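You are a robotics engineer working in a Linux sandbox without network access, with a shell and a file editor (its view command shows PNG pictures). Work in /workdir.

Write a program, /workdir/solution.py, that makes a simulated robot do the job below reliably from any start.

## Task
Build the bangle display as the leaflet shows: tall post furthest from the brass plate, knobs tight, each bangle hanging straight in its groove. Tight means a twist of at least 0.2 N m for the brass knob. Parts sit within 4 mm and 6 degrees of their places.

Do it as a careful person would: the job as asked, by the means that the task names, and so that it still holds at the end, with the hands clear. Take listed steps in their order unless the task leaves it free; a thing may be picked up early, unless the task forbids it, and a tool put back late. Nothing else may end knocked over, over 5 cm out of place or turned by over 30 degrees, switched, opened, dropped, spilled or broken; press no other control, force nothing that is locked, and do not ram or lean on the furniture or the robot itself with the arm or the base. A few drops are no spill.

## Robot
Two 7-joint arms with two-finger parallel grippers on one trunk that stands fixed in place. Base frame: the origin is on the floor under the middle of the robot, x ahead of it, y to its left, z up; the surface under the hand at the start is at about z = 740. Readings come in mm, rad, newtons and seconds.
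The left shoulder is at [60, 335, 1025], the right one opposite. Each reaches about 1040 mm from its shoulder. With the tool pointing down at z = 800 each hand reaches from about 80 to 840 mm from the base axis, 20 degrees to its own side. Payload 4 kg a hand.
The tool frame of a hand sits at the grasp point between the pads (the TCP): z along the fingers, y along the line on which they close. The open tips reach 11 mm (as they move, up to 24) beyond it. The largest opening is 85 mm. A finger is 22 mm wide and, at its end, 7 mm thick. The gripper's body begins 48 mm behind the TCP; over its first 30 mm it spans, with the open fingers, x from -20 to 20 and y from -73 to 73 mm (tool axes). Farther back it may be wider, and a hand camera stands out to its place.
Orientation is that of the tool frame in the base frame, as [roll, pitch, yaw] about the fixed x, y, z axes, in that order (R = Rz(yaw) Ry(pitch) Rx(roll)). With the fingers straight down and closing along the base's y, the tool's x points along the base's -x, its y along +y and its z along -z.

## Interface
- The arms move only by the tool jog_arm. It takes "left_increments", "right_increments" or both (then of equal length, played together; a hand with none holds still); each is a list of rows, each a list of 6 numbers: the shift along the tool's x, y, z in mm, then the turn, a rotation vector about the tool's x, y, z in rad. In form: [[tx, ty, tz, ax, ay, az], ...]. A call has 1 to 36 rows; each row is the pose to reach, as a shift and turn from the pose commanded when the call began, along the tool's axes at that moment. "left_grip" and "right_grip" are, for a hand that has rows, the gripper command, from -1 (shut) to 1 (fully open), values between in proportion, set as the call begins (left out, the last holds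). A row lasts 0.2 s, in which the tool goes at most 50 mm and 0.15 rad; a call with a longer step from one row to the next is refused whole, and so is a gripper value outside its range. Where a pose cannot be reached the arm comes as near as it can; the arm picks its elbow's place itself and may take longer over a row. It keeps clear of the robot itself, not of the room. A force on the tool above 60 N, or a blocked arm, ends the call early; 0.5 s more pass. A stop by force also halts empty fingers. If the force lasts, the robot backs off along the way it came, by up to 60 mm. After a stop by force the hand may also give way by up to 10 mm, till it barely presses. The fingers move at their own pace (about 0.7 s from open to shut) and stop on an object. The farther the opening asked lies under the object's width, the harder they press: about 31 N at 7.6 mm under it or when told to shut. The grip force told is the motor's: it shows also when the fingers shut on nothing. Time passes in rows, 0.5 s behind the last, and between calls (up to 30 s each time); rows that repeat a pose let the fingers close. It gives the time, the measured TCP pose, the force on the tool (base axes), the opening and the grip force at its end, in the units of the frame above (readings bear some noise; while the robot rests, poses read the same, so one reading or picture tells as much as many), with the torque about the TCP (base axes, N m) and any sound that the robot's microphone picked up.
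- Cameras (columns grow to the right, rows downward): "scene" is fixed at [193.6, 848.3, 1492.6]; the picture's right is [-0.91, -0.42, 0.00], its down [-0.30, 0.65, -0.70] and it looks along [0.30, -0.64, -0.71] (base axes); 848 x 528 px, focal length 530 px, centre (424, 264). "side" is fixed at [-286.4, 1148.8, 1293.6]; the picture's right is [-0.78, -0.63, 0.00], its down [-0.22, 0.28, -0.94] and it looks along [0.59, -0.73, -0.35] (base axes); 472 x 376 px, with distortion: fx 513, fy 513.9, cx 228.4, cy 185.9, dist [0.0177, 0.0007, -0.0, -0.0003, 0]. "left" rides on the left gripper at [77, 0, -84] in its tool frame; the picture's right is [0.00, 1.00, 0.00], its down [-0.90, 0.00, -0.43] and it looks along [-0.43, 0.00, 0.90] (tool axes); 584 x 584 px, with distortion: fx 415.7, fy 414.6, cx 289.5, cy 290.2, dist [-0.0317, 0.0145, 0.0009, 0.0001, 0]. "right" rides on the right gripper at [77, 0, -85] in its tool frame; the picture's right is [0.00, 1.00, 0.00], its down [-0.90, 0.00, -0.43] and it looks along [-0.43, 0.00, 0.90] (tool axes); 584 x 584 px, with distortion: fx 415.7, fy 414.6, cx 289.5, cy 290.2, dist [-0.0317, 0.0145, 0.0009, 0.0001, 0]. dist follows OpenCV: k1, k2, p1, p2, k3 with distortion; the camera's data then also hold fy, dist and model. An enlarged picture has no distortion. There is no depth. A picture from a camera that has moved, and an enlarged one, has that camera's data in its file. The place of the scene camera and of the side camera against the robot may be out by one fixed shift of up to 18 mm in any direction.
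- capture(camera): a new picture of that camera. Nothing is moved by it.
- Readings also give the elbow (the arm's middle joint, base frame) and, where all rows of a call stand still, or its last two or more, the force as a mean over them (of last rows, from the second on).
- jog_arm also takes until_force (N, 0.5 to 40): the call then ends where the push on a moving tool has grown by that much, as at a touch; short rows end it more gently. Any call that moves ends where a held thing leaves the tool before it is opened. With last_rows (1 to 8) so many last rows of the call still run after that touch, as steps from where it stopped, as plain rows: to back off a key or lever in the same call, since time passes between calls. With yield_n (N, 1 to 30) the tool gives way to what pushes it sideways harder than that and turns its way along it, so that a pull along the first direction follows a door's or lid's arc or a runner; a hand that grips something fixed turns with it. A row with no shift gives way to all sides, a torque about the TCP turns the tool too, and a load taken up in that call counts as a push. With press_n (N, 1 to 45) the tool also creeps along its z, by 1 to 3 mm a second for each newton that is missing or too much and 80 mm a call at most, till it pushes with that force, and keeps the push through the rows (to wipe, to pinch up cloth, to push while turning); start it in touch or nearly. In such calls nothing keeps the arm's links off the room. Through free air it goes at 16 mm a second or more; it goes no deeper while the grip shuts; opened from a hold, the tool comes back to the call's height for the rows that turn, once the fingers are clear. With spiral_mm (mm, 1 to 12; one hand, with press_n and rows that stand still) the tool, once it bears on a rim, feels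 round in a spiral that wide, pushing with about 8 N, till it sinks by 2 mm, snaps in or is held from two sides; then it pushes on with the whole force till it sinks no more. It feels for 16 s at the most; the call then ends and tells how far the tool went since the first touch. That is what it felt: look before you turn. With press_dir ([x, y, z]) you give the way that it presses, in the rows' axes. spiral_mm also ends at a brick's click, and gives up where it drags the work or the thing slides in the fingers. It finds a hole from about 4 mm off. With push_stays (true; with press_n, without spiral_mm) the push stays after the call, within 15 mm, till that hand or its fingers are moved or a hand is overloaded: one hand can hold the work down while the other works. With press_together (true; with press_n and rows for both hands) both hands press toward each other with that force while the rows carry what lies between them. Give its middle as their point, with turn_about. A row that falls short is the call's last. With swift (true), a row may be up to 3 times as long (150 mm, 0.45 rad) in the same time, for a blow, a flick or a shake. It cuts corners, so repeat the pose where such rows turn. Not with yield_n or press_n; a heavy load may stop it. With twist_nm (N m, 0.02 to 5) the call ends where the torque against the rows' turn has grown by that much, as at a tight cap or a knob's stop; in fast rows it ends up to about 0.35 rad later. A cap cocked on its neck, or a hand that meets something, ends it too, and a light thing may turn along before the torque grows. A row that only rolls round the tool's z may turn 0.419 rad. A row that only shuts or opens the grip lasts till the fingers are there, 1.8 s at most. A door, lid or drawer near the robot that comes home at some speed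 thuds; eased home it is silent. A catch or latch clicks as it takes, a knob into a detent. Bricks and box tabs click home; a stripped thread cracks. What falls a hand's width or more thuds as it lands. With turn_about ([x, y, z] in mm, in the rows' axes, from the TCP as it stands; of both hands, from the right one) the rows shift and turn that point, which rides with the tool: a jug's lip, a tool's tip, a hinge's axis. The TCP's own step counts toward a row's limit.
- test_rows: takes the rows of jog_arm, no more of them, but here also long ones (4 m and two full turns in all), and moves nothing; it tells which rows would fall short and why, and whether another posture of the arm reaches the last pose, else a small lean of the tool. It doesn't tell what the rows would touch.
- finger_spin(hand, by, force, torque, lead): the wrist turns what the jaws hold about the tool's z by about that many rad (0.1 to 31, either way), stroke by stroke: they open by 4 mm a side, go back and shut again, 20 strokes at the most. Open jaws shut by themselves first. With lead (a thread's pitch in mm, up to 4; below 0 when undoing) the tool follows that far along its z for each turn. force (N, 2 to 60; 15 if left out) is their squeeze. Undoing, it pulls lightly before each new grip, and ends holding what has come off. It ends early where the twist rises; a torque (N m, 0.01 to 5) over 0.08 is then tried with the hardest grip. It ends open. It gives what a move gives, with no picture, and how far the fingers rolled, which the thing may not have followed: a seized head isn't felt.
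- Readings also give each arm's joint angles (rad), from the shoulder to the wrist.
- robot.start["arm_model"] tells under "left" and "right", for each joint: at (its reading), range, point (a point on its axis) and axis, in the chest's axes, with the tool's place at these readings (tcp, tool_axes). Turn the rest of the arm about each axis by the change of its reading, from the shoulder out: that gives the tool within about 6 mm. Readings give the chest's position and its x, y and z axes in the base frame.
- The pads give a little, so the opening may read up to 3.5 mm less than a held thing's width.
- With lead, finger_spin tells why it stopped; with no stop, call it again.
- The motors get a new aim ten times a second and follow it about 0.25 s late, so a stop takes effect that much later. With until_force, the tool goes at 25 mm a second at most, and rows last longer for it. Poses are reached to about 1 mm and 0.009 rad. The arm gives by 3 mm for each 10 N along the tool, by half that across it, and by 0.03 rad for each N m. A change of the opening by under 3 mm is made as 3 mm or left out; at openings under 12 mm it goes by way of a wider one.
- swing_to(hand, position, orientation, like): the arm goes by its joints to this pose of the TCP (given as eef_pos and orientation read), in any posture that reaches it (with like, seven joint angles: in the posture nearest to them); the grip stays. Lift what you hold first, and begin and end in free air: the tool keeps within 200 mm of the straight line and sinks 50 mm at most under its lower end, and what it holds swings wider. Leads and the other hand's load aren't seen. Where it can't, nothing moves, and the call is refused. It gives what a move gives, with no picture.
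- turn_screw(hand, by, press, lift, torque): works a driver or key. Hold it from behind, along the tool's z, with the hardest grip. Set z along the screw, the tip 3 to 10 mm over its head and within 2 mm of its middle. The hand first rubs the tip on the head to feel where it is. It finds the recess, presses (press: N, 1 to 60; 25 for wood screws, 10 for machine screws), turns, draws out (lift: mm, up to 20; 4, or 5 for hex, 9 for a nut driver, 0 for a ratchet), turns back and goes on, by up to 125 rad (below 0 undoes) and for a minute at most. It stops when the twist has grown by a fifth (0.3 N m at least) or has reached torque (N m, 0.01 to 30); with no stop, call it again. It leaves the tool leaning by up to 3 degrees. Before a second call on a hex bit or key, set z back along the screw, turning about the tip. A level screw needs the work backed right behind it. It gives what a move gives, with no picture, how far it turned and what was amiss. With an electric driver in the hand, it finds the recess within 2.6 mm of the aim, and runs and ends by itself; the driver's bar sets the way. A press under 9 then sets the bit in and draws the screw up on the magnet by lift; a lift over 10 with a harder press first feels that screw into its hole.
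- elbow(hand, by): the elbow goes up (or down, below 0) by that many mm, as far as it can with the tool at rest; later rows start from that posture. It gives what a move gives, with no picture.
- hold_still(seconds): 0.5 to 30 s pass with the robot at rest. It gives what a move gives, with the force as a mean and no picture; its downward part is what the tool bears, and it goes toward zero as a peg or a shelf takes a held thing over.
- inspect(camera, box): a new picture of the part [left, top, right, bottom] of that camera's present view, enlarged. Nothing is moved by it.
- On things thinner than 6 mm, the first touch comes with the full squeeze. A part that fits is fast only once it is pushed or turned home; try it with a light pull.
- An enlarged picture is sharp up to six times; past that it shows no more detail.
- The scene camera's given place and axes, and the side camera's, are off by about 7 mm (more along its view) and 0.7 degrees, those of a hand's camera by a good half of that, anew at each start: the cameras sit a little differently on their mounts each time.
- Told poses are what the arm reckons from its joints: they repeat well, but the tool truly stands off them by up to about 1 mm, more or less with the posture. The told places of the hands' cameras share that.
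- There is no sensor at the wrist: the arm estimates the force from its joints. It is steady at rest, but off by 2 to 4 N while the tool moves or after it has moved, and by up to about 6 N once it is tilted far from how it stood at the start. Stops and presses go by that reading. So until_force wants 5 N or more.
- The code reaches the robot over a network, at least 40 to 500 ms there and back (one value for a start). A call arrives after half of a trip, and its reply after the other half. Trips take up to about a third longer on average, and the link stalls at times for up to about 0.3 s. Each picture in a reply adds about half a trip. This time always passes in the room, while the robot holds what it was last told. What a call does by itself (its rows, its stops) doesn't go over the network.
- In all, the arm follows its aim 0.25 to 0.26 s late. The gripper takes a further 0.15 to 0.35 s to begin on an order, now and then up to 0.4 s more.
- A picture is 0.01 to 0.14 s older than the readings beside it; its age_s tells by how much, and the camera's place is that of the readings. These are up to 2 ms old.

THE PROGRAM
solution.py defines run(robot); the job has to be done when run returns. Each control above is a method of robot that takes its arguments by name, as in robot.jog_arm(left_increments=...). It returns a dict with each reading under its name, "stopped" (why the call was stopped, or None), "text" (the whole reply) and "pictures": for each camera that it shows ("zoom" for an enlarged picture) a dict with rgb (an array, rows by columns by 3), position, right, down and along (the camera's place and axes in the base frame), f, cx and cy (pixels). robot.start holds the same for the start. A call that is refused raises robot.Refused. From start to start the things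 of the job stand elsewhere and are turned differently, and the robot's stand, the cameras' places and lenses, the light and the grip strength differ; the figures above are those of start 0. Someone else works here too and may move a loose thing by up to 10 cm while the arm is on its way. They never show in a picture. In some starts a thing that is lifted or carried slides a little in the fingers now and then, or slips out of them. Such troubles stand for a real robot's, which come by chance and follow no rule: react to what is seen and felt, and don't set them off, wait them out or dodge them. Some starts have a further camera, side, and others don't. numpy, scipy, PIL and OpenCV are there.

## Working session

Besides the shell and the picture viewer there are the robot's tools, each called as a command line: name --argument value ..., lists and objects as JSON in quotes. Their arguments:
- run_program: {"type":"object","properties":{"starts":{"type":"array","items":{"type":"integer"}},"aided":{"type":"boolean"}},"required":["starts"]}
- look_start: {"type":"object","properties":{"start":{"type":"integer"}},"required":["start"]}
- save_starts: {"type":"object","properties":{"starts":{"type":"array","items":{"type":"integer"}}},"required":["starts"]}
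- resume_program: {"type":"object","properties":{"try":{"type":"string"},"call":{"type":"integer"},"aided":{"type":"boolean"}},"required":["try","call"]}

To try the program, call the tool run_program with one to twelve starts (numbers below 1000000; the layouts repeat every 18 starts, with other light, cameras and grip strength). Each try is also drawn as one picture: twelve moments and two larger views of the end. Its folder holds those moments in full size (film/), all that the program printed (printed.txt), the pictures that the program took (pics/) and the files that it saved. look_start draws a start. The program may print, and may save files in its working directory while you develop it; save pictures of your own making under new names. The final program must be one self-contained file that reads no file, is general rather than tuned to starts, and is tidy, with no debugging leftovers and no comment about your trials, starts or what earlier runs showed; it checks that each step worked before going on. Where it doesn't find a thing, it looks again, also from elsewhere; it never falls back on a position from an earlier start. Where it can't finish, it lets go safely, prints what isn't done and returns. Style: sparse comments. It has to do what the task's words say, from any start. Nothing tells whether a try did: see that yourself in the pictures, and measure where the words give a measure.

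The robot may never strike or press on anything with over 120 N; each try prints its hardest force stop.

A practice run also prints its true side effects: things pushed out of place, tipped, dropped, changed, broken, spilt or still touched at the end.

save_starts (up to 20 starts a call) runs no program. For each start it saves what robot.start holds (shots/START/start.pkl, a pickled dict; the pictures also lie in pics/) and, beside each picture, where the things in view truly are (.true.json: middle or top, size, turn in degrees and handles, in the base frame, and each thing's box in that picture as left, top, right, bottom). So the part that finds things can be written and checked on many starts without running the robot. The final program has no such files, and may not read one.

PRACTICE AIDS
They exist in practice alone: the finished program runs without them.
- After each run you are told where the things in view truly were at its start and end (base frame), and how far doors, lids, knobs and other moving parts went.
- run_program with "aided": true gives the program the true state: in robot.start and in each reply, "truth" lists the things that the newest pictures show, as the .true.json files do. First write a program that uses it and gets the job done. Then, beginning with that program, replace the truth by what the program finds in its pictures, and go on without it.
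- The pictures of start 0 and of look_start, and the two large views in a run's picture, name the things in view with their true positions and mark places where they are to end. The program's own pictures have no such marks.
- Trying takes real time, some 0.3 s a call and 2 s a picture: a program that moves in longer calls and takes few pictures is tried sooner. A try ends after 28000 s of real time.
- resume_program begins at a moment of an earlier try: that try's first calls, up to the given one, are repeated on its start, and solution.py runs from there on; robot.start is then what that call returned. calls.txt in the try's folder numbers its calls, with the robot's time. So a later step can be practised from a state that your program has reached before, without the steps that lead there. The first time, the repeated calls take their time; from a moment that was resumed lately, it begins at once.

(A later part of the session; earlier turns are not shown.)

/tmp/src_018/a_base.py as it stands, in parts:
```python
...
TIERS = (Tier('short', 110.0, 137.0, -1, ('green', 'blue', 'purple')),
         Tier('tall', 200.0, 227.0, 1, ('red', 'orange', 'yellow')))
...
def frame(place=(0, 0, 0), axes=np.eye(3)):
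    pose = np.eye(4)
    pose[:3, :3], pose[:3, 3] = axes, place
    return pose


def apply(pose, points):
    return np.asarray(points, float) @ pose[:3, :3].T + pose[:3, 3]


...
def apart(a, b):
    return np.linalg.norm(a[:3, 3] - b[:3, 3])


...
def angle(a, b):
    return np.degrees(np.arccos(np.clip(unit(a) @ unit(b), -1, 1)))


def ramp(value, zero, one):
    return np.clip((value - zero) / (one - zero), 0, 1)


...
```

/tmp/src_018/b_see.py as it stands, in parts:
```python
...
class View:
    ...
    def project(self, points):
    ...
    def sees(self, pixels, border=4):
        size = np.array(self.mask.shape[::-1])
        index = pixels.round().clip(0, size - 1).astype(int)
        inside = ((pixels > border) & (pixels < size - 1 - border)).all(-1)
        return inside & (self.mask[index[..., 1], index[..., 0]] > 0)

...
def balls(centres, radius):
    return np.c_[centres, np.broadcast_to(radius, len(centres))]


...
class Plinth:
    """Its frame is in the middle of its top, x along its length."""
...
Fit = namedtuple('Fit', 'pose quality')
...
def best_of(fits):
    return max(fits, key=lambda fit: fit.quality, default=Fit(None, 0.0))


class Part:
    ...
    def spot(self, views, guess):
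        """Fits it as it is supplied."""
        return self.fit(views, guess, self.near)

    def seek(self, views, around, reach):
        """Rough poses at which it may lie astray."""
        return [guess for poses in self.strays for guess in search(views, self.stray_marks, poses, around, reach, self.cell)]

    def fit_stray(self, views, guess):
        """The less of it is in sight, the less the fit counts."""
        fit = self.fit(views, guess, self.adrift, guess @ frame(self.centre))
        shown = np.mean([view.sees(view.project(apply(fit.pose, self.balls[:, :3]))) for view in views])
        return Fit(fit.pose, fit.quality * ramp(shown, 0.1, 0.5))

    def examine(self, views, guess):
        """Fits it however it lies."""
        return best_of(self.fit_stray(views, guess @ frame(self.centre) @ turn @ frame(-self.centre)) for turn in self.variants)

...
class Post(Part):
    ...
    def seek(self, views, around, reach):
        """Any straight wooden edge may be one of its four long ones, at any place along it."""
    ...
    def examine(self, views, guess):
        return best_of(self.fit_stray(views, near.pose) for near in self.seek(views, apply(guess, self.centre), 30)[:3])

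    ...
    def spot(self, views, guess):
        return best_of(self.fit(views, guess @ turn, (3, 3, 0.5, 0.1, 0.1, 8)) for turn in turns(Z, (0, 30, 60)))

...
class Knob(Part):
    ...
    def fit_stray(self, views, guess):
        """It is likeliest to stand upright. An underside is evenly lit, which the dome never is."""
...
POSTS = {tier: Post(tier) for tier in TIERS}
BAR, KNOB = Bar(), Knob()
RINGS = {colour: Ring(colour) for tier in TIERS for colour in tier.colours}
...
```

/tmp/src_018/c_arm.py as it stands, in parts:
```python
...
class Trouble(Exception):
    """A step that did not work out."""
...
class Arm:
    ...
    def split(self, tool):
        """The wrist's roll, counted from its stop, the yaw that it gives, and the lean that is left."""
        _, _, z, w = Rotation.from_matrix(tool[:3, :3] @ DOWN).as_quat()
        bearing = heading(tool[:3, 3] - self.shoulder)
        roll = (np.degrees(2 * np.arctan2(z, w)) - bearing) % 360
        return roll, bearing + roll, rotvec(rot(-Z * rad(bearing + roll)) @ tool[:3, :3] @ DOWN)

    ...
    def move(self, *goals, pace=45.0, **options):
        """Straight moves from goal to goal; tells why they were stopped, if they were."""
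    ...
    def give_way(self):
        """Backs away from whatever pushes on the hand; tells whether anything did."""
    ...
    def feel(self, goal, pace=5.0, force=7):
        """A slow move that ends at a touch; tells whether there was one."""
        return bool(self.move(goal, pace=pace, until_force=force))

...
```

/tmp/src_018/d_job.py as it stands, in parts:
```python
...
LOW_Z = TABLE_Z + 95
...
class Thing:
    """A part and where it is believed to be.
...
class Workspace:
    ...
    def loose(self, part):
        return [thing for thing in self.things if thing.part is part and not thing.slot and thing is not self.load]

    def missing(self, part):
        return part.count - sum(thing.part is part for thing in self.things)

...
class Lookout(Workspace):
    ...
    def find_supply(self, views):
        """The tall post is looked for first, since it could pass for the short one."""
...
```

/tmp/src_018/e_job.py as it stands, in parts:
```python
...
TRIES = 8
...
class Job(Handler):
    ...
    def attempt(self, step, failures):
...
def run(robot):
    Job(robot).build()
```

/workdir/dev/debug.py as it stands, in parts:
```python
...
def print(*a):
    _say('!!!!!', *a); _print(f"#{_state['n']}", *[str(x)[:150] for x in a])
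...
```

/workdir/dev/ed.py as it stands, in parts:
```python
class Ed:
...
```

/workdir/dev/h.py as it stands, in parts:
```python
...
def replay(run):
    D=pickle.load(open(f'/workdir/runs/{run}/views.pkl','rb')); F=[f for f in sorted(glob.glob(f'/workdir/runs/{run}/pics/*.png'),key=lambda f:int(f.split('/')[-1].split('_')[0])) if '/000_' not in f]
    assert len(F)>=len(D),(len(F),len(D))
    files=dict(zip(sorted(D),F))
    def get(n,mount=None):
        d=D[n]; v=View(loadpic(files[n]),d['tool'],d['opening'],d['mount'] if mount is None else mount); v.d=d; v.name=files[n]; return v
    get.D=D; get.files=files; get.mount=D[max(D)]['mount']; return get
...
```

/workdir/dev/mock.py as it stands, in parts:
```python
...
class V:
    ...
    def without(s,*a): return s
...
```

```bash
cd /workdir; sed -n 251,490p src/e_job.py; cat dev/e_drop5.py; cat dev/debug.py
```

```text
            self.insert(tool, SOCKET_DEPTH)
            self.let_go(seat, tier, 'post')
            self.stand_off(self.grip)
        self.verify(self.at(tier, 'post'))

    def set_bar(self, tier):
        arm, post = self.arm, self.at(tier, 'post')
        if not self.at(tier, 'bar'):
            self.fetch(BAR, facing(180))
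            on_post, over = frame((0, 0, tier.length + HUB[2] / 2)), Z * (TENON_LENGTH + STUD_LENGTH + 10)
            tool = self.room_for(post.pose @ on_post, facing(90), [over], [post])
            aside = -50 * np.sign(tool[0, 1]) * tool[:3, 1] - 20 * tool[:3, 0]
            self.go(shifted(tool, over + aside))
            view = arm.look()
            self.measure_load(view)
            seat = self.sight(post, view, (1, 1, 0.3, 0.6, 0.6, 1)) @ on_post
            tool = self.tool_for(seat, tool)
            arm.travel(shifted(tool, over + aside), shifted(tool, over))
            self.insert(tool, TENON_LENGTH)
            self.let_go(seat, tier, 'bar')
            self.stand_off(self.grip)
        self.verify(self.at(tier, 'bar'))

    def set_knob(self, tier):
        if not self.at(tier, 'knob'):
            self.fetch(KNOB, facing(180))
            self.start_knob(tier)
            self.spin(self.at(tier, 'knob'))
        self.tighten(tier)

    def over(self, place, roll):
        """The tool's pose round a knob at this place, with the wrist rolled that far from its stop."""
        return hand_pose(place + Z * KNOB.grips[0].held[2, 3], heading(place - self.arm.shoulder) + roll)

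    def start_knob(self, tier):
        """Sets the knob on its stud, where it sinks a little if the two are in line."""
        arm = self.arm
        stud = (0, 0, TENON_LENGTH + STUD_LENGTH - HUB[2] / 2)
        tip = apply(self.at(tier, 'bar').pose, stud)
        tool = self.over(tip, 180 + STROKE / 2)
        self.go(arm.within_reach(shifted(tool, 16 * Z - 30 * tool[:3, 0])))
        view = arm.look()
        self.measure_load(view)
        tip = apply(upright(self.sight_bar(tier, view)), stud)

        def sinks(x, y):
            above = shifted(tool, tip + tool[:3, :3] @ (x, y, -5) - apply(tool, self.held[:3, 3]))
            arm.travel(above, pace=20)
            arm.align(above, within=0.45)
            if not arm.feel(shifted(arm.aim, -15 * Z), pace=3, force=5):
                arm.travel(above)
                raise Trouble('the knob missed the stud')
            return tip[2] - apply(arm.pose, self.held[:3, 3])[2]

        # A touch beside the hole tells how deep the knob sits in the fingers, which the picture leaves in doubt.
        fit = KNOB.fit([view], view.tool @ shifted(self.held, -Z * sinks(0, 6.5)), (2.5, 0.3, 0.1, 0.1, 0.5, 0.01))
        self.grip = self.grip._replace(held=inverse(view.tool) @ fit.pose)
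        for x, y in ((0, 0), (1.5, 0), (-1.5, 0), (0, 1.5), (0, -1.5), (3, 0), (-3, 0)):
            arm.move(shifted(arm.aim, 4 * Z))
            if sinks(x, y) > 2.5:
                return self.let_go(frame(tip - 4.2 * Z), tier, 'knob')
        arm.travel(shifted(arm.aim, 15 * Z))
        raise Trouble('the knob does not take the stud')

    def lose_knob(self, knob):
        self.lose(knob)
        self.arm.grip(KNOB.grips[0].opening)
        self.stand_off(KNOB.grips[0])
        raise Trouble('the knob has come off its stud')

    def spin(self, knob):
        """Runs the knob most of the way down its stud by long turns of the wrist."""
        arm, grip = self.arm, KNOB.grips[0]
        for stroke in range(7):
            if stroke:
                arm.roll(-rad(STROKE))
            arm.align(self.over(knob.pose[:3, 3], 180 + STROKE / 2), within=0.9)
            arm.grip(0)
            if abs(arm.opening - grip.width) > 4:
                self.lose_knob(knob)
            stopped = arm.roll(rad(STROKE), 1.5)
            arm.grip(grip.opening)
            knob.pose = shifted(knob.pose, -Z * STROKE / 360)
            if stopped:
                break

    def tighten(self, tier):
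        """Turns the knob until it twice in a row withstands more than the twist asked for."""
        arm, knob, grip = self.arm, self.at(tier, 'knob'), KNOB.grips[0]
        top = frame((0, 0, HUB[2] / 2))
        tool = self.over(apply(self.at(tier, 'bar').pose @ top, 0.5 * Z), 220)
        if apart(arm.pose, tool) > 15:
            self.go(backed(tool, 40), grip.opening)
        tight = 0
        for _ in range(8):
            arm.travel(tool)
            arm.raise_elbow()
            arm.align(tool, within=0.9)
            reply = arm.call('finger_spin', hand='left', by=9.0, force=20, torque=0.35, lead=1.0)
            arm.aim = arm.pose
            if arm.opening < grip.width:
                self.lose_knob(knob)
            tight = tight + 1 if 'torque' in (reply.get('stopped') or '') else 0
            if tight == 2:
                break
        self.stand_off(grip)
        if tight < 2:
            raise Trouble('the knob does not come tight')
        view = arm.look()
        knob.pose = self.sight_bar(tier, view) @ top
        if not self.seated(knob, view):
            raise Trouble('the knob is not down on its bar')

    def straighten(self, tier):
        """Tightening turns the bar within its play; this turns it back in line with the plinth."""
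        arm, bar, grip = self.arm, self.at(tier, 'bar'), BAR.grips[0]
        straight = flat(bar.pose[:3, 3], heading(self.plinth[:3, 0]))
        tool = self.hand_for(bar, straight, grip, facing(90), [45 * Z], [self.at(tier, 'post'), self.at(tier, 'knob')])[1]
        if tool is None or abs(bar.pose[:3, 0] @ self.plinth[:3, 1]) < np.sin(rad(0.8)):
            return
        self.go(backed(tool, 45), grip.opening)
        arm.align(backed(tool, 45), within=0.7)
        if not arm.feel(shifted(arm.aim, -45 * Z)):
            arm.grip(0)
            arm.grip(grip.opening)
        self.stand_off(grip)
        self.sight_bar(tier, arm.look())

    def hang(self, tier, groove, end):
        arm, bar = self.arm, self.at(tier, 'bar')
        if not self.at(tier, groove, end):
            ring = self.fetch(RINGS[tier.colours[groove]], facing(180, 25))
            on_axis = frame((end * GROOVES[groove], 0, 0))
            if not self.threaded(ring, arm.pose @ self.held):
                self.go_to_gate(tier, on_axis, frame((end * GATE, 0, 0)))
            start, tool = arm.aim, self.tool_for(bar.pose @ on_axis, arm.aim)
            if arm.feel(tool, force=8):
                arm.travel(start, pace=10)
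                raise Trouble('the bangle caught on the way')
            lower = [shifted(tool, -Z * by) for by in np.arange(RING_SAG - 1)]
            free = self.gaps(lower, [t for t in self.things if t is not bar], self.grip.opening, NOTHING)[0] > 1.4
            low = lower[max(free.sum() - 1, 0)]
            arm.travel(low, pace=8)
            arm.align(low, self.held[:3, 3], within=0.8)
            self.let_go(bar.pose @ on_axis @ frame(-Z * RING_SAG), tier, groove, end)
            self.stand_off(self.grip)
        self.verify(self.at(tier, groove, end))

    def go_to_gate(self, tier, on_axis, gate):
        """Brings the bangle in line with its bar, just off the bar's end."""
        arm, bar = self.arm, self.at(tier, 'bar')
        way = bar.pose[:3, :3] @ (gate - on_axis)[:3, 3]
        stand = [self.at(tier, stage) for stage in ('post', 'bar', 'knob')]
        tool = self.room_for(bar.pose @ on_axis, facing(180, 15), [way / 2, way, way + 60 * Z], stand)
        self.go(shifted(tool, way + 60 * Z))
        view = arm.look()
        self.measure_load(view)
        if angle(view.pose[:3, 2], -Z) < 50:
            self.sight_bar(tier, view)
        arm.travel(self.tool_for(bar.pose @ gate, tool))

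    def look_over(self):
        """Looks at the finished display; a bangle that seems out of place is seen to again."""
        for end in ENDS:
            view = self.overlook(apply(self.plinth, (end * GROOVES[1], 0, 150)), 320, heading(self.plinth[:3, 1]) + 180, 25)
            for thing in self.things:
                if isinstance(thing.part, Ring) and thing.slot[-1] == end and not self.seated(thing, view):
                    self.done.discard(thing.slot)

    def steps(self):
        yield Step('finding the parts', ('survey',), self.survey, ())
        # A fallen post may be out of the hand's reach until the other one has left the rack.
        for tier in sorted(TIERS, key=lambda tier: self.losses[POSTS[tier]] // 4):
            yield Step(f'the {tier.name} post', (tier, 'post'), self.set_post, (tier,))
        for name, action in (('bar', self.set_bar), ('knob', self.set_knob)):
            for tier in TIERS:
                yield Step(f'the {tier.name} {name}', (tier, name), action, (tier,))
        for tier in TIERS:
            yield Step(f'straightening the {tier.name} bar', (tier, 'straight'), self.straighten, (tier,))
        for groove in range(len(GROOVES)):
            for tier in TIERS:
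                for end, side in ENDS.items():
                    yield Step(f'the {tier.colours[groove]} bangle at the {side}', (tier, groove, end), self.hang, (tier, groove, end))
        yield Step('the last look', ('look',), self.look_over, ())

    def needs(self, step):
        """Whether the work cannot go on while this step is unfinished."""
        return step.action not in (self.straighten, self.look_over) and not self.at(*step.slot)

    def attempt(self, step, failures):
        try:
            self.recover()
            if self.load and failures == 3 and not self.threaded(self.load, self.arm.pose @ self.held):
                self.put_down()
            step.action(*step.arguments)
        except Trouble as trouble:
            print(f'{step.name}: {trouble}')
            return False
        self.done.add(step.slot)
        return True

    def leave(self):
        """Lays down what the hand still holds, and takes the hand clear."""
        try:
            if self.arm.holding and not self.threaded(self.load, self.arm.pose @ self.held):
                self.put_down()
        except Trouble as trouble:
            print(trouble)
        try:
            if self.arm.holding:
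                self.arm.feel(at_height(self.arm.aim, TABLE_Z), force=6)
            if self.load:
                self.release()
                self.stand_off(self.grip)
            self.rise(HIGH_Z + 120)
        except Trouble as trouble:
            print(trouble)

    def build(self):
        failures = Counter()
        self.arm.park_other()
        while True:
            due = [step for step in self.steps() if step.slot not in self.done]
            step = next((step for step in due if failures[step.name] < TRIES or self.needs(step)), None)
            if step is None or failures[step.name] == TRIES:
                break
            failures[step.name] += not self.attempt(step, failures[step.name])
        self.leave()
        print('Not done: ' + ', '.join(step.name for step in due) if due else 'The display is built.')


def run(robot):
    Job(robot).build()


# induced drops in the first lift
DROP, LAST, LIMIT = 'post', 3, 900
_take, _plan = Job.take, {}
def _taken(self, thing, grip, tool):
    arm, part = self.arm, thing.part
    rng = _plan.setdefault('rng', np.random.default_rng(int(self.plinth[0, 3] * 1000)))
    if not any(k in part.kind for k in DROP.split()) or thing.stray or _plan.get(part, 0) >= part.count:
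        return _take(self, thing, grip, tool)
    _plan[part] = _plan.get(part, 0) + 1
    _take(self, thing, grip, tool)
    arm.holding = None
    way = rot(Z * rng.uniform(0, 6.3)) @ X * rng.choice((0, 3, 8, 25))
    if rng.uniform() < 0.5: arm.travel(shifted(arm.aim, -Z * rng.uniform(5, 25)))
    arm.move(shifted(arm.aim, Z * 40 + 2 * way), pace=15, left_grip=min(grip.width + 7, 85) / 42.5 - 1)
    _say('DROPPED', part.kind, way)
    raise Trouble('induced drop')
Job.take = _taken
_steps = Job.steps
Job.steps = lambda self: [] if self.arm.state['clock'] > LIMIT else list(_steps(self))[:LAST]
Job.spin = lambda self, knob: None
Job.tighten = lambda self, tier: self.stand_off(KNOB.grips[0])


# ================= development logging
import time as _time, traceback as _tb, pickle as _pk
_log = open('log.txt', 'w')
np.set_printoptions(precision=1, suppress=True, linewidth=200)
_state = {'n': 0, 'clock': 0.0}
def _say(*a):
    _log.write(' '.join(str(x) for x in a) + '\n'); _log.flush()
def _desc(T): return f'({T[0,3]:.1f} {T[1,3]:.1f} {T[2,3]:.1f}) yaw {heading(T[:3,0]):.1f} tilt {angle(T[:3,2],Z):.1f}'
_call = Arm.call
def _logged(self, control, **a):
    try:
        return _call(self, control, **a)
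    finally:
        s = self.state; _state['n'] += 1
        b = {k: (len(v) if k.endswith('increments') else (round(v, 2) if isinstance(v, float) else v)) for k, v in a.items() if k not in ('hand', 'camera')}
        ex = {k: v for k, v in s.items() if k.startswith(('fingers', 'strokes', 'the left tool'))} if control == 'finger_spin' or 'spiral_mm' in a else ''
        r, y, l = self.split(self.pose)
        _say(f"#{_state['n']} {s['clock']:.1f} {control}", ' '.join(f'{k.replace("left_","")[:6]}={v}' for k, v in b.items()),
             *(() if control in ('capture', 'inspect') else ('->', np.array(s['left_eef_pos']), f'yaw {y % 360:.0f} lean {np.degrees(np.linalg.norm(l)):.0f}', 'off', self.pose[:3, 3] - self.aim[:3, 3], 'F', np.array(s['left_contact_force']), 'o', s['left_opening'], 'elb', int(s['left_elbow'][2]), 'q', ','.join(f'{q:.1f}' for q in s['left_joint angles']),
             (s.get('stopped') or '')[:90], ex, [l for l in s.get('text', '').split('\n') if 'sound' in l or 'heard' in l or 'microphone' in l] or '')))
        if control in ('capture', 'inspect'):
            _views[_state['n']] = dict(tool=self.pose, opening=self.opening, mount=self.mount, held=_job[0].held if _job[0].load else None, plinth=_job[0].plinth,
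                                       things=[(t.part.kind, getattr(t.part, 'length', 0), t.pose, bool(t.slot), t is _job[0].load) for t in _job[0].things])
            _pk.dump(_views, open('views.pkl', 'wb'))
            T = s.get('truth')
            if T:
                T = T if isinstance(T, list) else T['things']
                for t in T:
                    k = (t['name'], tuple(t['centre']), t.get('yaw'), t.get('tilt'))
                    if k not in _truth: _truth.add(k); _say('      TRUTH', *k)
Arm.call = _logged
_views, _job, _truth = {}, [None], set()
_quiet, _kept = [0], []
def _flush(top=3):
    if _kept:
        _say(_kept[0][1])
        for q, line in sorted(_kept[1:], reverse=True)[:top]: _say(' ', line)
    _kept.clear()
def _wrap(name, show):
    f = globals()[name]
    def g(*a, **k):
        t = _time.process_time(); r = f(*a, **k); line = ' '.join(('   ', name, show(r, *a), f'{_time.process_time()-t:.1f}s'))
        if _quiet[0] and name.startswith('fit'): _kept.append((r.quality, line))
        elif not _quiet[0]: _say(line)
        return r
    globals()[name] = g
def _fit(r, v, part, guess, *a):
    d = inverse(guess) @ r.pose
    return f'{part if isinstance(part, str) else type(part).__name__} q {r.quality:.2f} {_desc(r.pose)} d {d[:3, 3]} {np.degrees(rotvec(d[:3, :3]))}'
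_wrap('fit_edges', _fit); _wrap('fit_ring', _fit)
_wrap('search', lambda r, v, m, *a: m[0][0] + ' ' + ' '.join(f'{x.quality:.2f}@{x.pose[0,3]:.0f},{x.pose[1,3]:.0f}' for x in r))
_wrap('calibrate', lambda r, *a: f'{r[0]} q {r[1].quality:.2f} {_desc(r[1].pose)}')
_wrap('plate_shows', lambda r, *a: f'{r:.2f}')
_attempt = Job.attempt
def _att(self, step, failures):
    _say('=====', step.name)
    return _attempt(self, step, failures)
Job.attempt = _att
_measure = Job.measure_load
def _meas(self, *a):
    _quiet[0] += 1
    try: r = _measure(self, *a)
    finally: _quiet[0] -= 1; _flush()
    g = [g for g in self.load.part.grips if g[1:] == self.grip[1:]][0]
    _say('    HELD', (self.held - g.held)[:3, 3], np.degrees(rotvec(self.held[:3, :3] @ g.held[:3, :3].T))); return r
Job.measure_load = _meas
_note = Job.note
def _noted(self, views, part, around, **k):
    _quiet[0] += 1; t = _time.process_time()
    try: _note(self, views, part, around, **k)
    finally: _quiet[0] -= 1; best = sorted((q for q, _ in _kept), reverse=True)[:6]; _kept.clear()
    if best: _say('    NOTE', part.kind, np.array(around[:2]), ' '.join(f'{q:.2f}' for q in best), '|', ' | '.join(_desc(t.pose) + '*' * t.stray for t in self.loose(part)), f'{_time.process_time()-t:.1f}s')
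Job.note = _noted
def _axis(part, T): return f'{apply(T, part.centre)} z {10 * T[:3, 2]} x {10 * T[:3, 0]}'
_study, _hunt = Job.study, Job.hunt
def _studied(self, part, guess):
    n = _state['n']; t = _time.process_time()
    _say('    cand', part.kind, _axis(part, guess), '|', ' '.join(f'{q:.2f}' for q, _ in _kept)); _kept.clear()
    r = _study(self, part, guess); _kept.clear()
    _say('    STUDY', part.kind, f'q {r.quality:.2f}', _axis(part, r.pose), f'{_time.process_time()-t:.1f}s')
    _views[_state['n']]['study'] = (part.kind, guess, r.pose, r.quality); _views[_state['n']]['from'] = n; _pk.dump(_views, open('views.pkl', 'wb'))
    return r
def _hunted(self, views, part, around):
    _say('    sticks' if isinstance(part, Post) else '    hunt', part.kind, around[:2]); _quiet[0] += 1
    try: _hunt(self, views, part, around)
    finally:
        _quiet[0] -= 1
        if _kept: _say('    left', ' '.join(f'{q:.2f}' for q, _ in _kept))
        _kept.clear()
Job.study, Job.hunt = _studied, _hunted
_aim = Job.aim_at
def _aimed(self, thing, *a):
    grip, tool = _aim(self, thing, *a)
    if thing.stray: _say('    AIM', thing.part.kind, _axis(thing.part, thing.pose), 'grip', [g is grip for g in thing.part.grips].index(True), 'tool', tool[:3, 3], tool[:3, 2] * 10)
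    return grip, tool
Job.aim_at = _aimed
_print = print
def print(*a):
    _say('!!!!!', *a); _print(f"#{_state['n']}", *[str(x)[:150] for x in a])
def run(robot):
    _job[0] = Job(robot)
    try:
        _job[0].build()
    except Exception:
        _say(_tb.format_exc()); _print(_tb.format_exc()[-500:])
```

```bash
cd /workdir/dev; cat ed.py; cat t30.py; cat h.py | head -70; ls ../; ls ../runs 2>/dev/null | tail -15
```

```text
class Ed:
    def __init__(s,p): s.p='/workdir/'+p; s.s=open(s.p).read()
    def __call__(s,a,b):
        assert s.s.count(a)>=1,a
        s.s=s.s.replace(a,b); open(s.p,'w').write(s.s); return s
from h import *
import re,sys
from multiprocessing import Pool
def shown(part,views,pose): return np.mean([view.sees(view.project(apply(pose, part.balls[:, :3]))) for view in views])
def one(run):
    g=replay(run); L=open(f'/workdir/runs/{run}/log.txt').read(); N=sorted(g.D)
    first=int(re.findall(r'#(\d+) \S+ capture',L[:L.index('NOTE tall')])[-1]); ns=[n for n in N if n<=first][-6:]
    m=g.D[first]['mount']; P=g.D[first]['plinth']; V=[g(n,m) for n in ns]
    K=[t for t in g.D[N[N.index(first)+1]]['things']]
    if sum('post' in t[0] for t in K)<2: K=[('tall post',0,flat((462,360,749.5),-8)),('short post',0,flat((313,379,749.5),-8))]
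    T={t[0]:t[2] for t in K}; out=run[:3]+run[9:]
    for views in (V,V[-2:]):
        for tier in TIERS[::-1]:
            part=POSTS[tier]; seen=[v.without(P,Plinth.hulls) for v in views]
            if tier is TIERS[0]: seen=[v.without(T['tall post'],POSTS[TIERS[1]].hulls,6) for v in seen]
            F=[part.spot(seen,x.pose) for x in search(seen,part.marks,part.rests,P[:3,3]+(-40,240,0),260,part.cell) if x.quality>part.plain]
            Q=[(f.quality*ramp(shown(part,seen,f.pose),.1,.5),apart(f.pose,T[part.kind])) for f in F]
            out+=f'  {max([q for q,d in Q if d<8],default=0):.2f}/{max([q for q,d in Q if d>=8],default=0):.2f}'
        out+=' |'
    return out
runs=[f.split('/')[-1] for p in sys.argv[1:] for f in sorted(glob.glob(f'/workdir/runs/{p}_*'))]
print('\n'.join(Pool(2).map(one,runs)))
import glob, json, numpy as np, cv2, time
from PIL import Image
for _f in sorted(glob.glob('/workdir/src/[ab]_*.py')): exec(compile(open(_f).read(), _f, 'exec'))
np.set_printoptions(precision=2, suppress=True, linewidth=190)
def loadpic(f):
    f = f[:-4] if f.endswith('.png') else f
    d = json.load(open(f + '.json')); d['rgb'] = np.array(Image.open(f + '.png').convert('RGB')); return d
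def toolof(pic):
    u,_,vt=np.linalg.svd(np.c_[pic['right'],pic['down'],pic['along']]); C=u@vt
    a=rad(25.4); Ct=np.c_[[0,1,0],[-np.cos(a),0,-np.sin(a)],[-np.sin(a),0,np.cos(a)]]
    R=C@Ct.T
    return frame(np.array(pic['position'])-R@np.array([77,0,-84.3]),R)
def lv(f, opening=85, mount=np.zeros(6)):
    p=loadpic(f); v=View(p,toolof(p),opening,mount); v.name=f; return v
def truth(s):
    T={}
    for f in glob.glob(f'/workdir/shots/{s}/pics/*.true.json'):
        for t in json.load(open(f))['things']: T[(t['name'],tuple(t['centre']))]=t
    return lambda n:[t for t in T.values() if n in t['name']]
def draw(v, items, k=2, mask=True):
    im=v.rgb.copy()
    if mask: im[v.mask==0]=im[v.mask==0]*.7+[40,0,40]
    im=cv2.resize(im.clip(0,255).astype(np.uint8),None,fx=k,fy=k,interpolation=cv2.INTER_CUBIC)
    for part,pose in items:
        if isinstance(part,Ring):
            for u in v.project(apply(pose,Ring.line)): cv2.circle(im,tuple(((u+.5)*k).astype(int).tolist()),1,(255,255,255),-1)
            continue
        m=matches(v,part,pose,4)
        for u,o,s in zip(v.project(apply(pose,m[0])),m[3],m[4]):
            cv2.circle(im,tuple(((u+.5)*k).astype(int).tolist()),1,(0,255,255) if abs(o)<1.6 and s>FAINT else (255,0,255),-1)
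    return im
def sheet(ims, cols, w, out='/tmp/m1.png'):
    ims=[cv2.resize(i if i.ndim==3 else np.dstack([i]*3),(w,int(w*i.shape[0]/i.shape[1])),interpolation=cv2.INTER_AREA) for i in ims]
    h=max(i.shape[0] for i in ims); M=np.zeros((h*((len(ims)+cols-1)//cols),w*cols,3),np.uint8)
    for k,i in enumerate(ims): M[k//cols*h:k//cols*h+i.shape[0],k%cols*w:k%cols*w+w]=i
    Image.fromarray(M).save(out)
def desc(T): return f'({T[0,3]:6.1f} {T[1,3]:6.1f} {T[2,3]:6.1f}) yaw {heading(T[:3,0]):6.1f} tilt {angle(T[:3,2],Z):4.1f}'
S=(1,3,4,5,6,7,8,11,13,14)
def survey(s,m=np.zeros(6)):
    F=sorted(glob.glob(f'/workdir/runs/009_start{s}/pics/*_left.png'))[1:]
    return [lv(f,85 if i<6 else 40,m) for i,f in enumerate(F)]
import pickle
def replay(run):
    D=pickle.load(open(f'/workdir/runs/{run}/views.pkl','rb')); F=[f for f in sorted(glob.glob(f'/workdir/runs/{run}/pics/*.png'),key=lambda f:int(f.split('/')[-1].split('_')[0])) if '/000_' not in f]
    assert len(F)>=len(D),(len(F),len(D))
    files=dict(zip(sorted(D),F))
    def get(n,mount=None):
        d=D[n]; v=View(loadpic(files[n]),d['tool'],d['opening'],d['mount'] if mount is None else mount); v.d=d; v.name=files[n]; return v
    get.D=D; get.files=files; get.mount=D[max(D)]['mount']; return get
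def show(*pairs,cols=3,w=520,crop=None):
    ims=[]
    for run,n in pairs:
        im=np.array(Image.open(replay(run).files[n]).convert('RGB'))
        if crop: im=im[crop[1]:crop[3],crop[0]:crop[2]].copy()
        cv2.putText(im,f'{run[4:]} #{n}',(4,18),0,.6,(255,0,255),2); ims.append(im)
    sheet(ims,cols,w)
dev
pics
runs
shots
solution.py
src
start0
018_start92
018_start93
019_start82
020_start100
020_start101
020_start102
020_start103
020_start104
020_start105
020_start94
020_start95
020_start96
020_start97
020_start98
020_start99
```

```bash
cd /workdir/dev; cat > /tmp/e1.py <<'EOF'
from ed import Ed
b=Ed('src/b_see.py')
b('''    def spot(self, views, guess):
        """Fits it as it is supplied."""
        return self.fit(views, guess, self.near)
''','''    def spot(self, views, guess):
        """Fits it as it is supplied."""
        return self.fit(views, guess, self.near)

    def weighed(self, views, fit):
        """The less of it is in sight, the less a fit counts."""
        shown = np.mean([view.sees(view.project(apply(fit.pose, self.balls[:, :3]))) for view in views])
        return Fit(fit.pose, fit.quality * ramp(shown, 0.1, 0.5))
''')
b('''        """The less of it is in sight, the less the fit counts."""
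        fit = self.fit(views, guess, self.adrift, guess @ frame(self.centre))
        shown = np.mean([view.sees(view.project(apply(fit.pose, self.balls[:, :3]))) for view in views])
        return Fit(fit.pose, fit.quality * ramp(shown, 0.1, 0.5))
''','''        return self.weighed(views, self.fit(views, guess, self.adrift, guess @ frame(self.centre)))
''')
b('''        return best_of(self.fit_stray(views, near.pose) for near in self.seek(views, apply(guess, self.centre), 30)[:3])
''','''        """What fits a longer post better is only the upper part of that."""
        fit = best_of(self.fit_stray(views, near.pose) for near in self.seek(views, apply(guess, self.centre), 30)[:3])
        rival = best_of(post.fit_stray(views, fit.pose @ frame(Z * (self.length - post.length)))
                        for post in POSTS.values() if fit.quality and post.length > self.length)
        return Fit(fit.pose, fit.quality * (rival.quality < fit.quality + 0.02))
''')
b("1, 60.0, 3.0, 0.3, 0.9, 0.58, 0.5","1, 60.0, 3.0, 0.3, 0.9, 0.56, 0.5")
c=Ed('src/c_arm.py')
c('''    """A step that did not work out."""

''','''    """A step that did not work out; it uses up `weight` of the step's tries."""
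    weight = 1


class Missing(Trouble):
    """A part that is nowhere on the table."""
    weight = 4

''')
c("        self.stalled = False\n        tool, joints","        self.stalled = self.wary = False\n        tool, joints")
c('''        """A move through free air, which has to arrive."""
        for _ in range(2):
            stopped = self.move(*goals, **options)
            if self.give_way() or stopped:
''','''        """A move through free air, which has to arrive. Once it has met something, the arm goes on slowly and by feel."""
        if self.wary:
            options['until_force'] = 15
        for _ in range(2):
            stopped = self.move(*goals, **options)
            if self.give_way() or stopped:
                self.wary = True
''')
d=Ed('src/d_job.py')
d("return max([LOW_Z] + tops)","return max([LOW_Z + 100 * self.arm.wary] + tops)")
d("self.find_supply(views)","self.find_supply()")
d("def find_supply(self, views):","def find_supply(self):")
d("views = views[-4:] + [self.overlook","views = [self.overlook")
d("            for view in views[-2:]:\n","            for view in views:\n")
d("raise Trouble('a post is not in sight')","raise Missing('a post is not in sight')")
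d("raise Trouble(f'no {part.kind} is in sight')","raise Missing(f'no {part.kind} is in sight')")
d('''        fits = sorted((part.spot(seen, guess.pose) for guess in guesses if guess.quality > part.plain), key=lambda fit: -fit.quality)
        known, kept = self.loose(part), []
        found = [Thing(part, fit.pose) for fit in fits if fit.quality > part.sure]
        room = len(known) + self.missing(part) * (self.losses[part] < 2)
        for thing in [thing for thing in known if thing.stray] + found + known:
''','''        fits = [part.weighed(seen, part.spot(seen, guess.pose)) for guess in guesses if guess.quality > part.plain]
        found = [Thing(part, fit.pose) for fit in sorted(fits, key=lambda fit: -fit.quality) if fit.quality > part.sure]
        known, kept = self.loose(part), []
        updates = [thing for thing in found if any(apart(thing.pose, other.pose) < 130 for other in known)]
        room = len(known) + self.missing(part) * (self.losses[part] < 2)
        for thing in [thing for thing in known if thing.stray] + updates + known + found:
''')
e=Ed('src/e_job.py')
e('''    def attempt(self, step, failures):
        try:''','''    def attempt(self, step, failures):
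        """Tells how many of the step's tries were used up."""
        try:''')
e('''            return False
        self.done.add(step.slot)
        return True
''','''            return trouble.weight
        self.done.add(step.slot)
        self.arm.wary = False
        return 0
''')
e("failures[step.name] == TRIES:","failures[step.name] >= TRIES:")
e("failures[step.name] += not self.attempt(","failures[step.name] += self.attempt(")
EOF
PYTHONPATH=. python3 /tmp/e1.py; grep -n "STUDY\|cand\|NOTE" ../runs/020_start104/log.txt | cut -c1-200 | head -50
```

```text
44:    NOTE tall post [461.9 414.9] 0.82 0.81 0.81 0.42 0.41 0.39 | (495.2 406.0 749.1) yaw 3.3 tilt 0.2 1.5s
45:    NOTE short post [461.9 414.9] 0.84 0.84 0.77 0.49 0.43 0.31 | (344.9 404.8 749.1) yaw -0.5 tilt 0.0 1.3s
46:    NOTE bar [419.8 405.3] 0.73 0.72 0.30 0.17 | (418.4 555.9 762.8) yaw 0.3 tilt 0.7 | (418.7 480.7 762.4) yaw 0.5 tilt 0.4 0.2s
47:    NOTE knob [419.8 405.3] 0.60 0.59 | (445.2 402.4 770.0) yaw -0.0 tilt 0.0 | (400.5 401.7 770.0) yaw 0.0 tilt 0.0 0.0s
73:    NOTE tall post [358.7 398.9] 0.77 0.77 0.75 0.28 0.27 0.27 | (494.7 405.7 749.4) yaw 90.2 tilt 0.0 0.8s
74:    NOTE short post [358.7 398.9] 0.29 0.28 0.25 0.23 0.22 0.22 |  0.9s
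75:    NOTE bar [358.7 398.9] 0.88 0.84 | (418.9 480.7 762.5) yaw 0.3 tilt 0.1 | (418.4 556.1 762.7) yaw 0.3 tilt 0.3 0.3s
76:    NOTE knob [358.7 398.9] 0.71 0.63 | (441.4 405.4 769.5) yaw 0.0 tilt 0.0 | (397.4 405.0 769.4) yaw 0.0 tilt 0.0 0.1s
78:    cand short post [431.6 157.1 765.4] z [ 3.7 -9.3 -0.5] x [-8.9 -3.7  2.6] | 0.35 0.34 0.28 0.29 0.29 0.32
88:    STUDY short post q 0.26 [417.6 194.9 766. ] z [ 4.1 -9.1  0.3] x [-8.2 -3.5  4.5] 0.9s
96:    NOTE tall post [358.7 398.9] 0.80 0.80 0.70 0.32 0.31 0.25 | (494.8 405.9 749.8) yaw 89.7 tilt 0.0 0.8s
97:    NOTE short post [358.7 398.9] 0.31 0.31 0.29 0.29 0.27 0.27 |  0.8s
98:    NOTE bar [358.7 398.9] 0.87 0.83 | (418.9 480.8 762.4) yaw 0.3 tilt 0.1 | (418.4 556.2 762.6) yaw 0.3 tilt 0.1 0.3s
99:    NOTE knob [358.7 398.9] 0.61 0.45 | (397.3 405.2 769.3) yaw -0.0 tilt 0.0 | (441.4 405.4 769.5) yaw 0.0 tilt 0.0 0.1s
101:    cand short post [413.3 196.8 760.5] z [-4.2  9.  -0.9] x [  0.6  -0.8 -10. ] | 0.44 0.41 0.37 0.45 0.44 0.29 0.36 0.25 0.38 0.34 0.21 0.28
111:    STUDY short post q 0.29 [441.  198.8 778.1] z [-3.8  9.2  0.7] x [-9.2 -3.9  0.4] 1.0s
119:    NOTE tall post [380. 280.] 0.57 0.56 0.52 0.50 0.38 0.38 | (494.8 405.9 749.8) yaw 89.7 tilt 0.0 0.8s
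120:    NOTE short post [380. 280.] 0.76 0.45 0.35 0.33 0.25 0.25 |  0.6s
121:    NOTE bar [380. 280.] 0.78 | (419.5 481.2 762.8) yaw 0.4 tilt 0.1 | (418.4 556.2 762.6) yaw 0.3 tilt 0.1 0.2s
122:    NOTE knob [380. 280.] 0.70 0.64 | (442.1 406.1 769.2) yaw -0.0 tilt 0.0 | (398.1 405.8 769.5) yaw 0.0 tilt 0.0 0.1s
124:    cand short post [457.   99.7 766.6] z [ 4.  -9.2  0.3] x [1.6 1.  9.8] | 0.26 0.25 0.31 0.24 0.26 0.34 0.45 0.30 0.52 0.42 0.32 0.30
134:    STUDY short post q 0.26 [453.7 106.4 757.1] z [-4.2  9.1 -0.5] x [-2.3 -1.6 -9.6] 0.8s
142:    NOTE tall post [380. 520.] 0.67 0.67 0.67 0.45 0.45 0.41 | (493.9 405.2 749.5) yaw 0.0 tilt 0.1 0.6s
143:    NOTE short post [380. 520.] 0.41 0.32 0.29 0.24 0.23 0.23 |  0.5s
144:    NOTE bar [380. 520.] 0.90 0.86 | (418.3 480.1 762.8) yaw 0.3 tilt 0.4 | (417.8 555.4 762.9) yaw 0.3 tilt 0.1 0.2s
145:    NOTE knob [380. 520.] 0.77 0.69 | (440.8 405.0 769.5) yaw 0.0 tilt 0.0 | (396.7 404.9 769.5) yaw 0.0 tilt 0.0 0.1s
147:    cand short post [641.  521.9 744.6] z [ 0.4  9.9 -1.1] x [ 9.6 -0.7 -2.8] | 0.37
158:    STUDY short post q 0.24 [641.  532.9 741.7] z [-0.1 10.  -0. ] x [ 8.  0. -6.] 1.5s
166:    NOTE tall post [600. 280.] 0.73 0.52 0.51 0.50 0.42 0.42 | (494.8 407.0 749.5) yaw 0.6 tilt 0.2 0.6s
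167:    NOTE short post [600. 280.] 0.32 0.31 0.28 0.27 0.27 0.26 |  0.5s
168:    NOTE knob [600. 280.] 0.66 | (397.2 406.4 769.9) yaw -0.0 tilt 0.0 | (440.8 405.0 769.5) yaw 0.0 tilt 0.0 0.0s
179:    NOTE tall post [600. 520.] 0.79 0.78 0.58 0.31 0.30 0.30 | (492.8 406.3 749.0) yaw 0.6 tilt 0.1 0.6s
180:    NOTE short post [600. 520.] 0.45 0.34 0.28 0.28 0.25 0.21 |  0.5s
181:    NOTE bar [600. 520.] 0.82 0.79 | (417.5 481.2 761.9) yaw 0.3 tilt 0.6 | (416.9 556.7 761.8) yaw 0.3 tilt 0.2 0.2s
182:    NOTE knob [600. 520.] 0.70 0.50 | (395.9 406.1 769.2) yaw 0.0 tilt 0.0 | (439.8 406.3 769.0) yaw 0.0 tilt 0.0 0.1s
193:    NOTE short post [380.  40.] 0.38 0.36 0.35 0.32 0.30 0.28 |  0.5s
195:    cand short post [457.9  98.9 764.7] z [ 4.1 -9.1  0.3] x [-3.6 -1.9 -9.1] | 0.46 0.24 0.20 0.26
206:    STUDY short post q 0.31 [460.   90.8 757.8] z [-4.1  9.1 -0.6] x [ 8.8  3.8 -2.9] 0.7s
214:    NOTE short post [600.  40.] 0.31 0.30 0.26 0.23 0.23 0.22 |  0.7s
225:    NOTE short post [ 380. -200.] 0.19 0.19 0.18 0.18 0.16 0.15 |  0.7s
236:    NOTE short post [ 600. -200.] 0.28 0.28 0.28 0.27 0.26 0.26 |  0.8s
249:    NOTE tall post [358.7 398.9] 0.81 0.81 0.66 0.32 0.28 0.26 | (494.9 406.0 749.7) yaw 90.2 tilt 0.1 0.7s
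250:    NOTE short post [358.7 398.9] 0.30 0.29 0.28 0.22 0.22 0.22 |  0.7s
251:    NOTE bar [358.7 398.9] 0.89 0.86 | (418.8 480.9 762.0) yaw 0.3 tilt 0.2 | (418.4 556.4 762.1) yaw 0.3 tilt 0.2 0.3s
252:    NOTE knob [358.7 398.9] 0.65 0.62 | (441.3 405.4 769.1) yaw -0.0 tilt 0.0 | (397.2 405.2 769.1) yaw -0.0 tilt 0.0 0.1s
254:    cand short post [413.6 196.6 761.1] z [-4.3  9.  -1. ] x [ 0.6 -0.8 -9.9] | 0.45 0.33 0.47 0.23 0.30 0.34
264:    STUDY short post q 0.23 [417.6 194.7 765.2] z [ 4.1 -9.1  0.2] x [-8.4 -3.7  4. ] 0.8s
272:    NOTE tall post [380. 280.] 0.62 0.61 0.56 0.56 0.56 0.48 | (556.1 533.8 749.9) yaw 31.5 tilt 0.0 0.6s
273:    NOTE short post [380. 280.] 0.57 0.56 0.48 0.41 0.37 0.27 |  0.5s
274:    NOTE bar [380. 280.] 0.78 0.23 | (419.3 481.2 763.0) yaw 0.4 tilt 0.2 | (418.4 556.4 762.1) yaw 0.3 tilt 0.2 0.2s
```

```bash
cd /workdir/dev; cat > t31.py <<'EOF'
from h import *
import sys
from multiprocessing import Pool
PART={p.kind:p for p in [*POSTS.values(),BAR,KNOB,*RINGS.values()]}
def one(run):
    g=replay(run); N=sorted(g.D); out=[]
    for n in N:
        d=g.D[n]
        if d.get('study') and d['study'][0]=='short post' and d['study'][3]>0.4:
            V=[]
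            for k in N:
                if d['from']<k<=n and 'zoom' in g.files[k]:
                    v=g(k)
                    for kind,_,pose,slot,load in d['things']:
                        v=v.without(pose,PART[kind].hulls,3 if slot else 6)
                    V.append(v.without(d['plinth'],Plinth.rim,2))
            P=POSTS[TIERS[0]]; T=POSTS[TIERS[1]]
            f=P.examine(V,d['study'][1]); r=T.fit_stray(V,f.pose@frame(-90*Z))
            out.append(f'{run[9:]} #{n} was {d["study"][3]:.2f} now {f.quality:.2f} rival {r.quality:.2f} tilt {angle(f.pose[:3,2],Z):.0f}')
    return '\n'.join(out)
runs=[f.split('/')[-1] for p in sys.argv[1:] for f in sorted(glob.glob(f'/workdir/runs/{p}_*'))]
print('\n'.join(filter(None,Pool(2).map(one,runs))))
EOF
python3 t31.py 020; python3 mock.py 0 5 11 2>&1 | tail -8
```

```text
100 #43 was 0.77 now 0.77 rival 0.43 tilt 0
101 #43 was 0.63 now 0.63 rival 0.50 tilt 0
102 #44 was 0.71 now 0.71 rival 0.47 tilt 0
103 #44 was 0.53 now 0.53 rival 0.39 tilt 90
103 #69 was 0.48 now 0.48 rival 0.32 tilt 90
103 #112 was 0.56 now 0.56 rival 0.31 tilt 90
103 #156 was 0.48 now 0.48 rival 0.37 tilt 90
103 #172 was 0.55 now 0.55 rival 0.38 tilt 90
103 #195 was 0.54 now 0.54 rival 0.37 tilt 90
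103 #217 was 0.52 now 0.52 rival 0.33 tilt 90
103 #241 was 0.52 now 0.52 rival 0.44 tilt 90
103 #271 was 0.55 now 0.55 rival 0.41 tilt 90
104 #182 was 0.68 now 0.68 rival 0.65 tilt 0
105 #42 was 0.55 now 0.55 rival 0.45 tilt 0
94 #94 was 0.53 now 0.53 rival 0.25 tilt 80
95 #98 was 0.54 now 0.54 rival 0.41 tilt 0
96 #42 was 0.71 now 0.71 rival 0.47 tilt 0
97 #55 was 0.75 now 0.75 rival 0.39 tilt 82
98 #42 was 0.65 now 0.65 rival 0.40 tilt 0
99 #43 was 0.58 now 0.58 rival 0.46 tilt 107
99 #71 was 0.62 now 0.62 rival 0.36 tilt 90
    ~~~~~~~~~^^^^^^^^^^^^^^^^^^^^
  File "/workdir/src/d_job.py", line 267, in note
    fits = [part.weighed(seen, part.spot(seen, guess.pose)) for guess in guesses if guess.quality > part.plain]
            ~~~~~~~~~~~~^^^^^^^^^^^^^^^^^^^^^^^^^^^^^^^^^^^
  File "/workdir/src/b_see.py", line 267, in weighed
    shown = np.mean([view.sees(view.project(apply(fit.pose, self.balls[:, :3]))) for view in views])
                     ^^^^^^^^^
AttributeError: 'V' object has no attribute 'sees'
```

```bash
cd /workdir/dev; python3 - <<'EOF'
from ed import Ed
b=Ed('src/b_see.py')
b("(rival.quality < fit.quality + 0.02)","(rival.quality < 0.9 * fit.quality)")
b("What fits a longer post better is only the upper part of that.","What fits a longer post about as well is only the upper part of that.")
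EOF
cat mock.py | head -120
```

```text
import glob, sys, pickle, json, time, numpy as np
for _f in sorted(glob.glob('/workdir/src/*.py')): exec(compile(open(_f).read(), _f, 'exec'))
np.set_printoptions(precision=1, suppress=True, linewidth=190)
def truth(s):
    T={}
    for f in glob.glob(f'/workdir/shots/{s}/pics/*.true.json'):
        for t in json.load(open(f))['things']: T[(t['name'],tuple(t['centre']))]=t
    return lambda n:[t for t in T.values() if n in t['name']]
class R:
    class Refused(Exception): pass
    def __init__(s,n):
        s.start=pickle.load(open(f'../shots/{n}/start.pkl','rb')); s.T=frame(s.start['left_eef_pos'],Rotation.from_euler('xyz',s.start['left_orientation']).as_matrix()); s.o=85; s.t=0; s.path=[]
    def rep(s,**k): return dict(dict(left_eef_pos=s.T[:3,3].tolist(),left_orientation=Rotation.from_matrix(s.T[:3,:3]).as_euler('xyz').tolist(),left_opening=s.o,left_elbow=[0,0,2000],**{'left_joint angles':[0]*7},stopped=None,clock=s.t,left_contact_force=[0,0,0]),**k)
    def jog_arm(s,left_increments,left_grip=None,**k):
        last=np.zeros(6); assert len(left_increments)<=36
        for r in np.array(left_increments):
            roll=abs(r[:2]).max()<1e-6 and abs(r[3:5]).max()<1e-6
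            assert np.linalg.norm(r[:3]-last[:3])<50.01 and np.linalg.norm(rotvec(rot(last[3:]).T@rot(r[3:])))<(.419 if roll else .1501),(r,last)
            s.t+=max(.2,np.linalg.norm(r[:3]-last[:3])/25*('until_force' in k)); last=r; s.path.append(s.T@frame(r[:3],rot(r[3:])))
        s.T=s.path[-1]; s.t+=.9
        if left_grip is not None:
            s.o=42.5*(left_grip+1)
            if s.o<1: s.o=min(((apart(t.pose,s.T@g.held)+min(turned(t.pose@l,s.T@g.held) for l in t.part.likes),g.width) for t in J.things for g in t.part.grips))[1]
        if 'until_force' in k and J.load and J.load.part.kind=='knob' and last[2]>14: s.k=getattr(s,'k',0)+1; s.T=shifted(s.T,(10 if s.k%2 else 6)*Z); return s.rep(stopped='force')
        return s.rep()
    def swing_to(s,**k): return s.rep()
    def finger_spin(s,**k): s.t+=40; s.o=38; return s.rep(stopped='torque')
class V:
    def __init__(s,t): s.tool=t; s.pose=t@frame(CAMERA_AT,rot(-Y*rad(CAMERA_PITCH))); s.eye=s.pose[:3,3]
    def without(s,*a): return s
    def remount(s,m): pass
def _look(self):
    if '-v' in sys.argv: print('    look',self.pose[:3,3],np.array(self.split(self.pose)[1]%360).round(),np.degrees(self.split(self.pose)[2]),'ease',round(self.ease(self.pose)),J.load and J.load.part.kind)
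    return V(self.pose)
Arm.look=_look; Arm.zoom=lambda s,v,p:v
def fit_edges(v,p,g,*a,**k): return Fit(g,1.)
fit_ring=fit_edges
def calibrate(v,p): return np.zeros(6),Fit(p,1.)
def plate_shows(v,p): return float(p[0,1]>0)
def search(views,marks,poses,around,reach,cell=3,count=4):
    z=poses[0][2,3]
    if marks is Plinth.marks: n='plinth'
    elif marks is Bar.marks: n='bar'
    elif marks is Knob.marks: n='knob'
    elif marks[0][0]=='wood': n='tall' if marks[0][1][:,2].max()>200 else 'short'
    else: n=marks[0][0]
    L=G(n)
    if n=='knob' and len(L)<2: L=[dict(centre=np.array(G('tall')[0]['centre'])*a+np.array(G('short')[0]['centre'])*(1-a),yaw=0) for a in (.35,.65)]
    if len(L)<2 and n not in('plinth','tall','short'):
        A=np.array([t['centre'][:2] for t in G('bangle')]); 
        if not hasattr(G,'spare'):
            c=A.mean(0); u=np.linalg.svd(A-c)[2]; 
            y=rad(G('bangle')[0]['yaw']); e=np.array([np.cos(y),np.sin(y)]); 
            if abs(e[1])<.7: e=np.array([-e[1],e[0]])
            f=np.array([-e[1],e[0]]); a=(A-c)@e; b=(A-c)@f
            C=np.array([c+e*(a.min()+32*i)+f*bb for i in range(6) for bb in (b.min(),b.max())])
            G.spare=[p for p in C if np.linalg.norm(A-p,axis=1).min()>15]; G.got={}
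        if n not in G.got: G.got[n]=[dict(centre=G.spare.pop(),yaw=G('bangle')[0]['yaw']) for _ in range(2-len(L)) if G.spare]
        L=L+G.got[n]
    return [Fit(flat((*t['centre'][:2],z),t['yaw']),3.) for t in L]
_r=Job.route
def _route(self,goal,*a):
    try: return _r(self,goal,*a)
    except Trouble:
        print('   from',self.arm.aim[:3,3],np.array(self.arm.split(self.arm.aim)[:2]),'to',goal[:3,3],np.array(self.arm.split(goal)[:2]),self.arm.reaches(goal),self.gaps([self.arm.aim,goal]).ravel()); raise
Job.route=_route; TRIES=1
if __name__!='__main__': sys.argv.append('999')
for n in [] if '999' in sys.argv else [int(a) for a in sys.argv[1:] if a.isdigit()] or range(18):
    G=truth(n); r=R(n); J=Job(r); t=time.time(); print(n,end=' '); J.build()
    P=np.array([p[:3,3] for p in r.path]); print(f'   robot {r.t:.0f}s cpu {time.time()-t:.0f}s',P.min(0),P.max(0))
```

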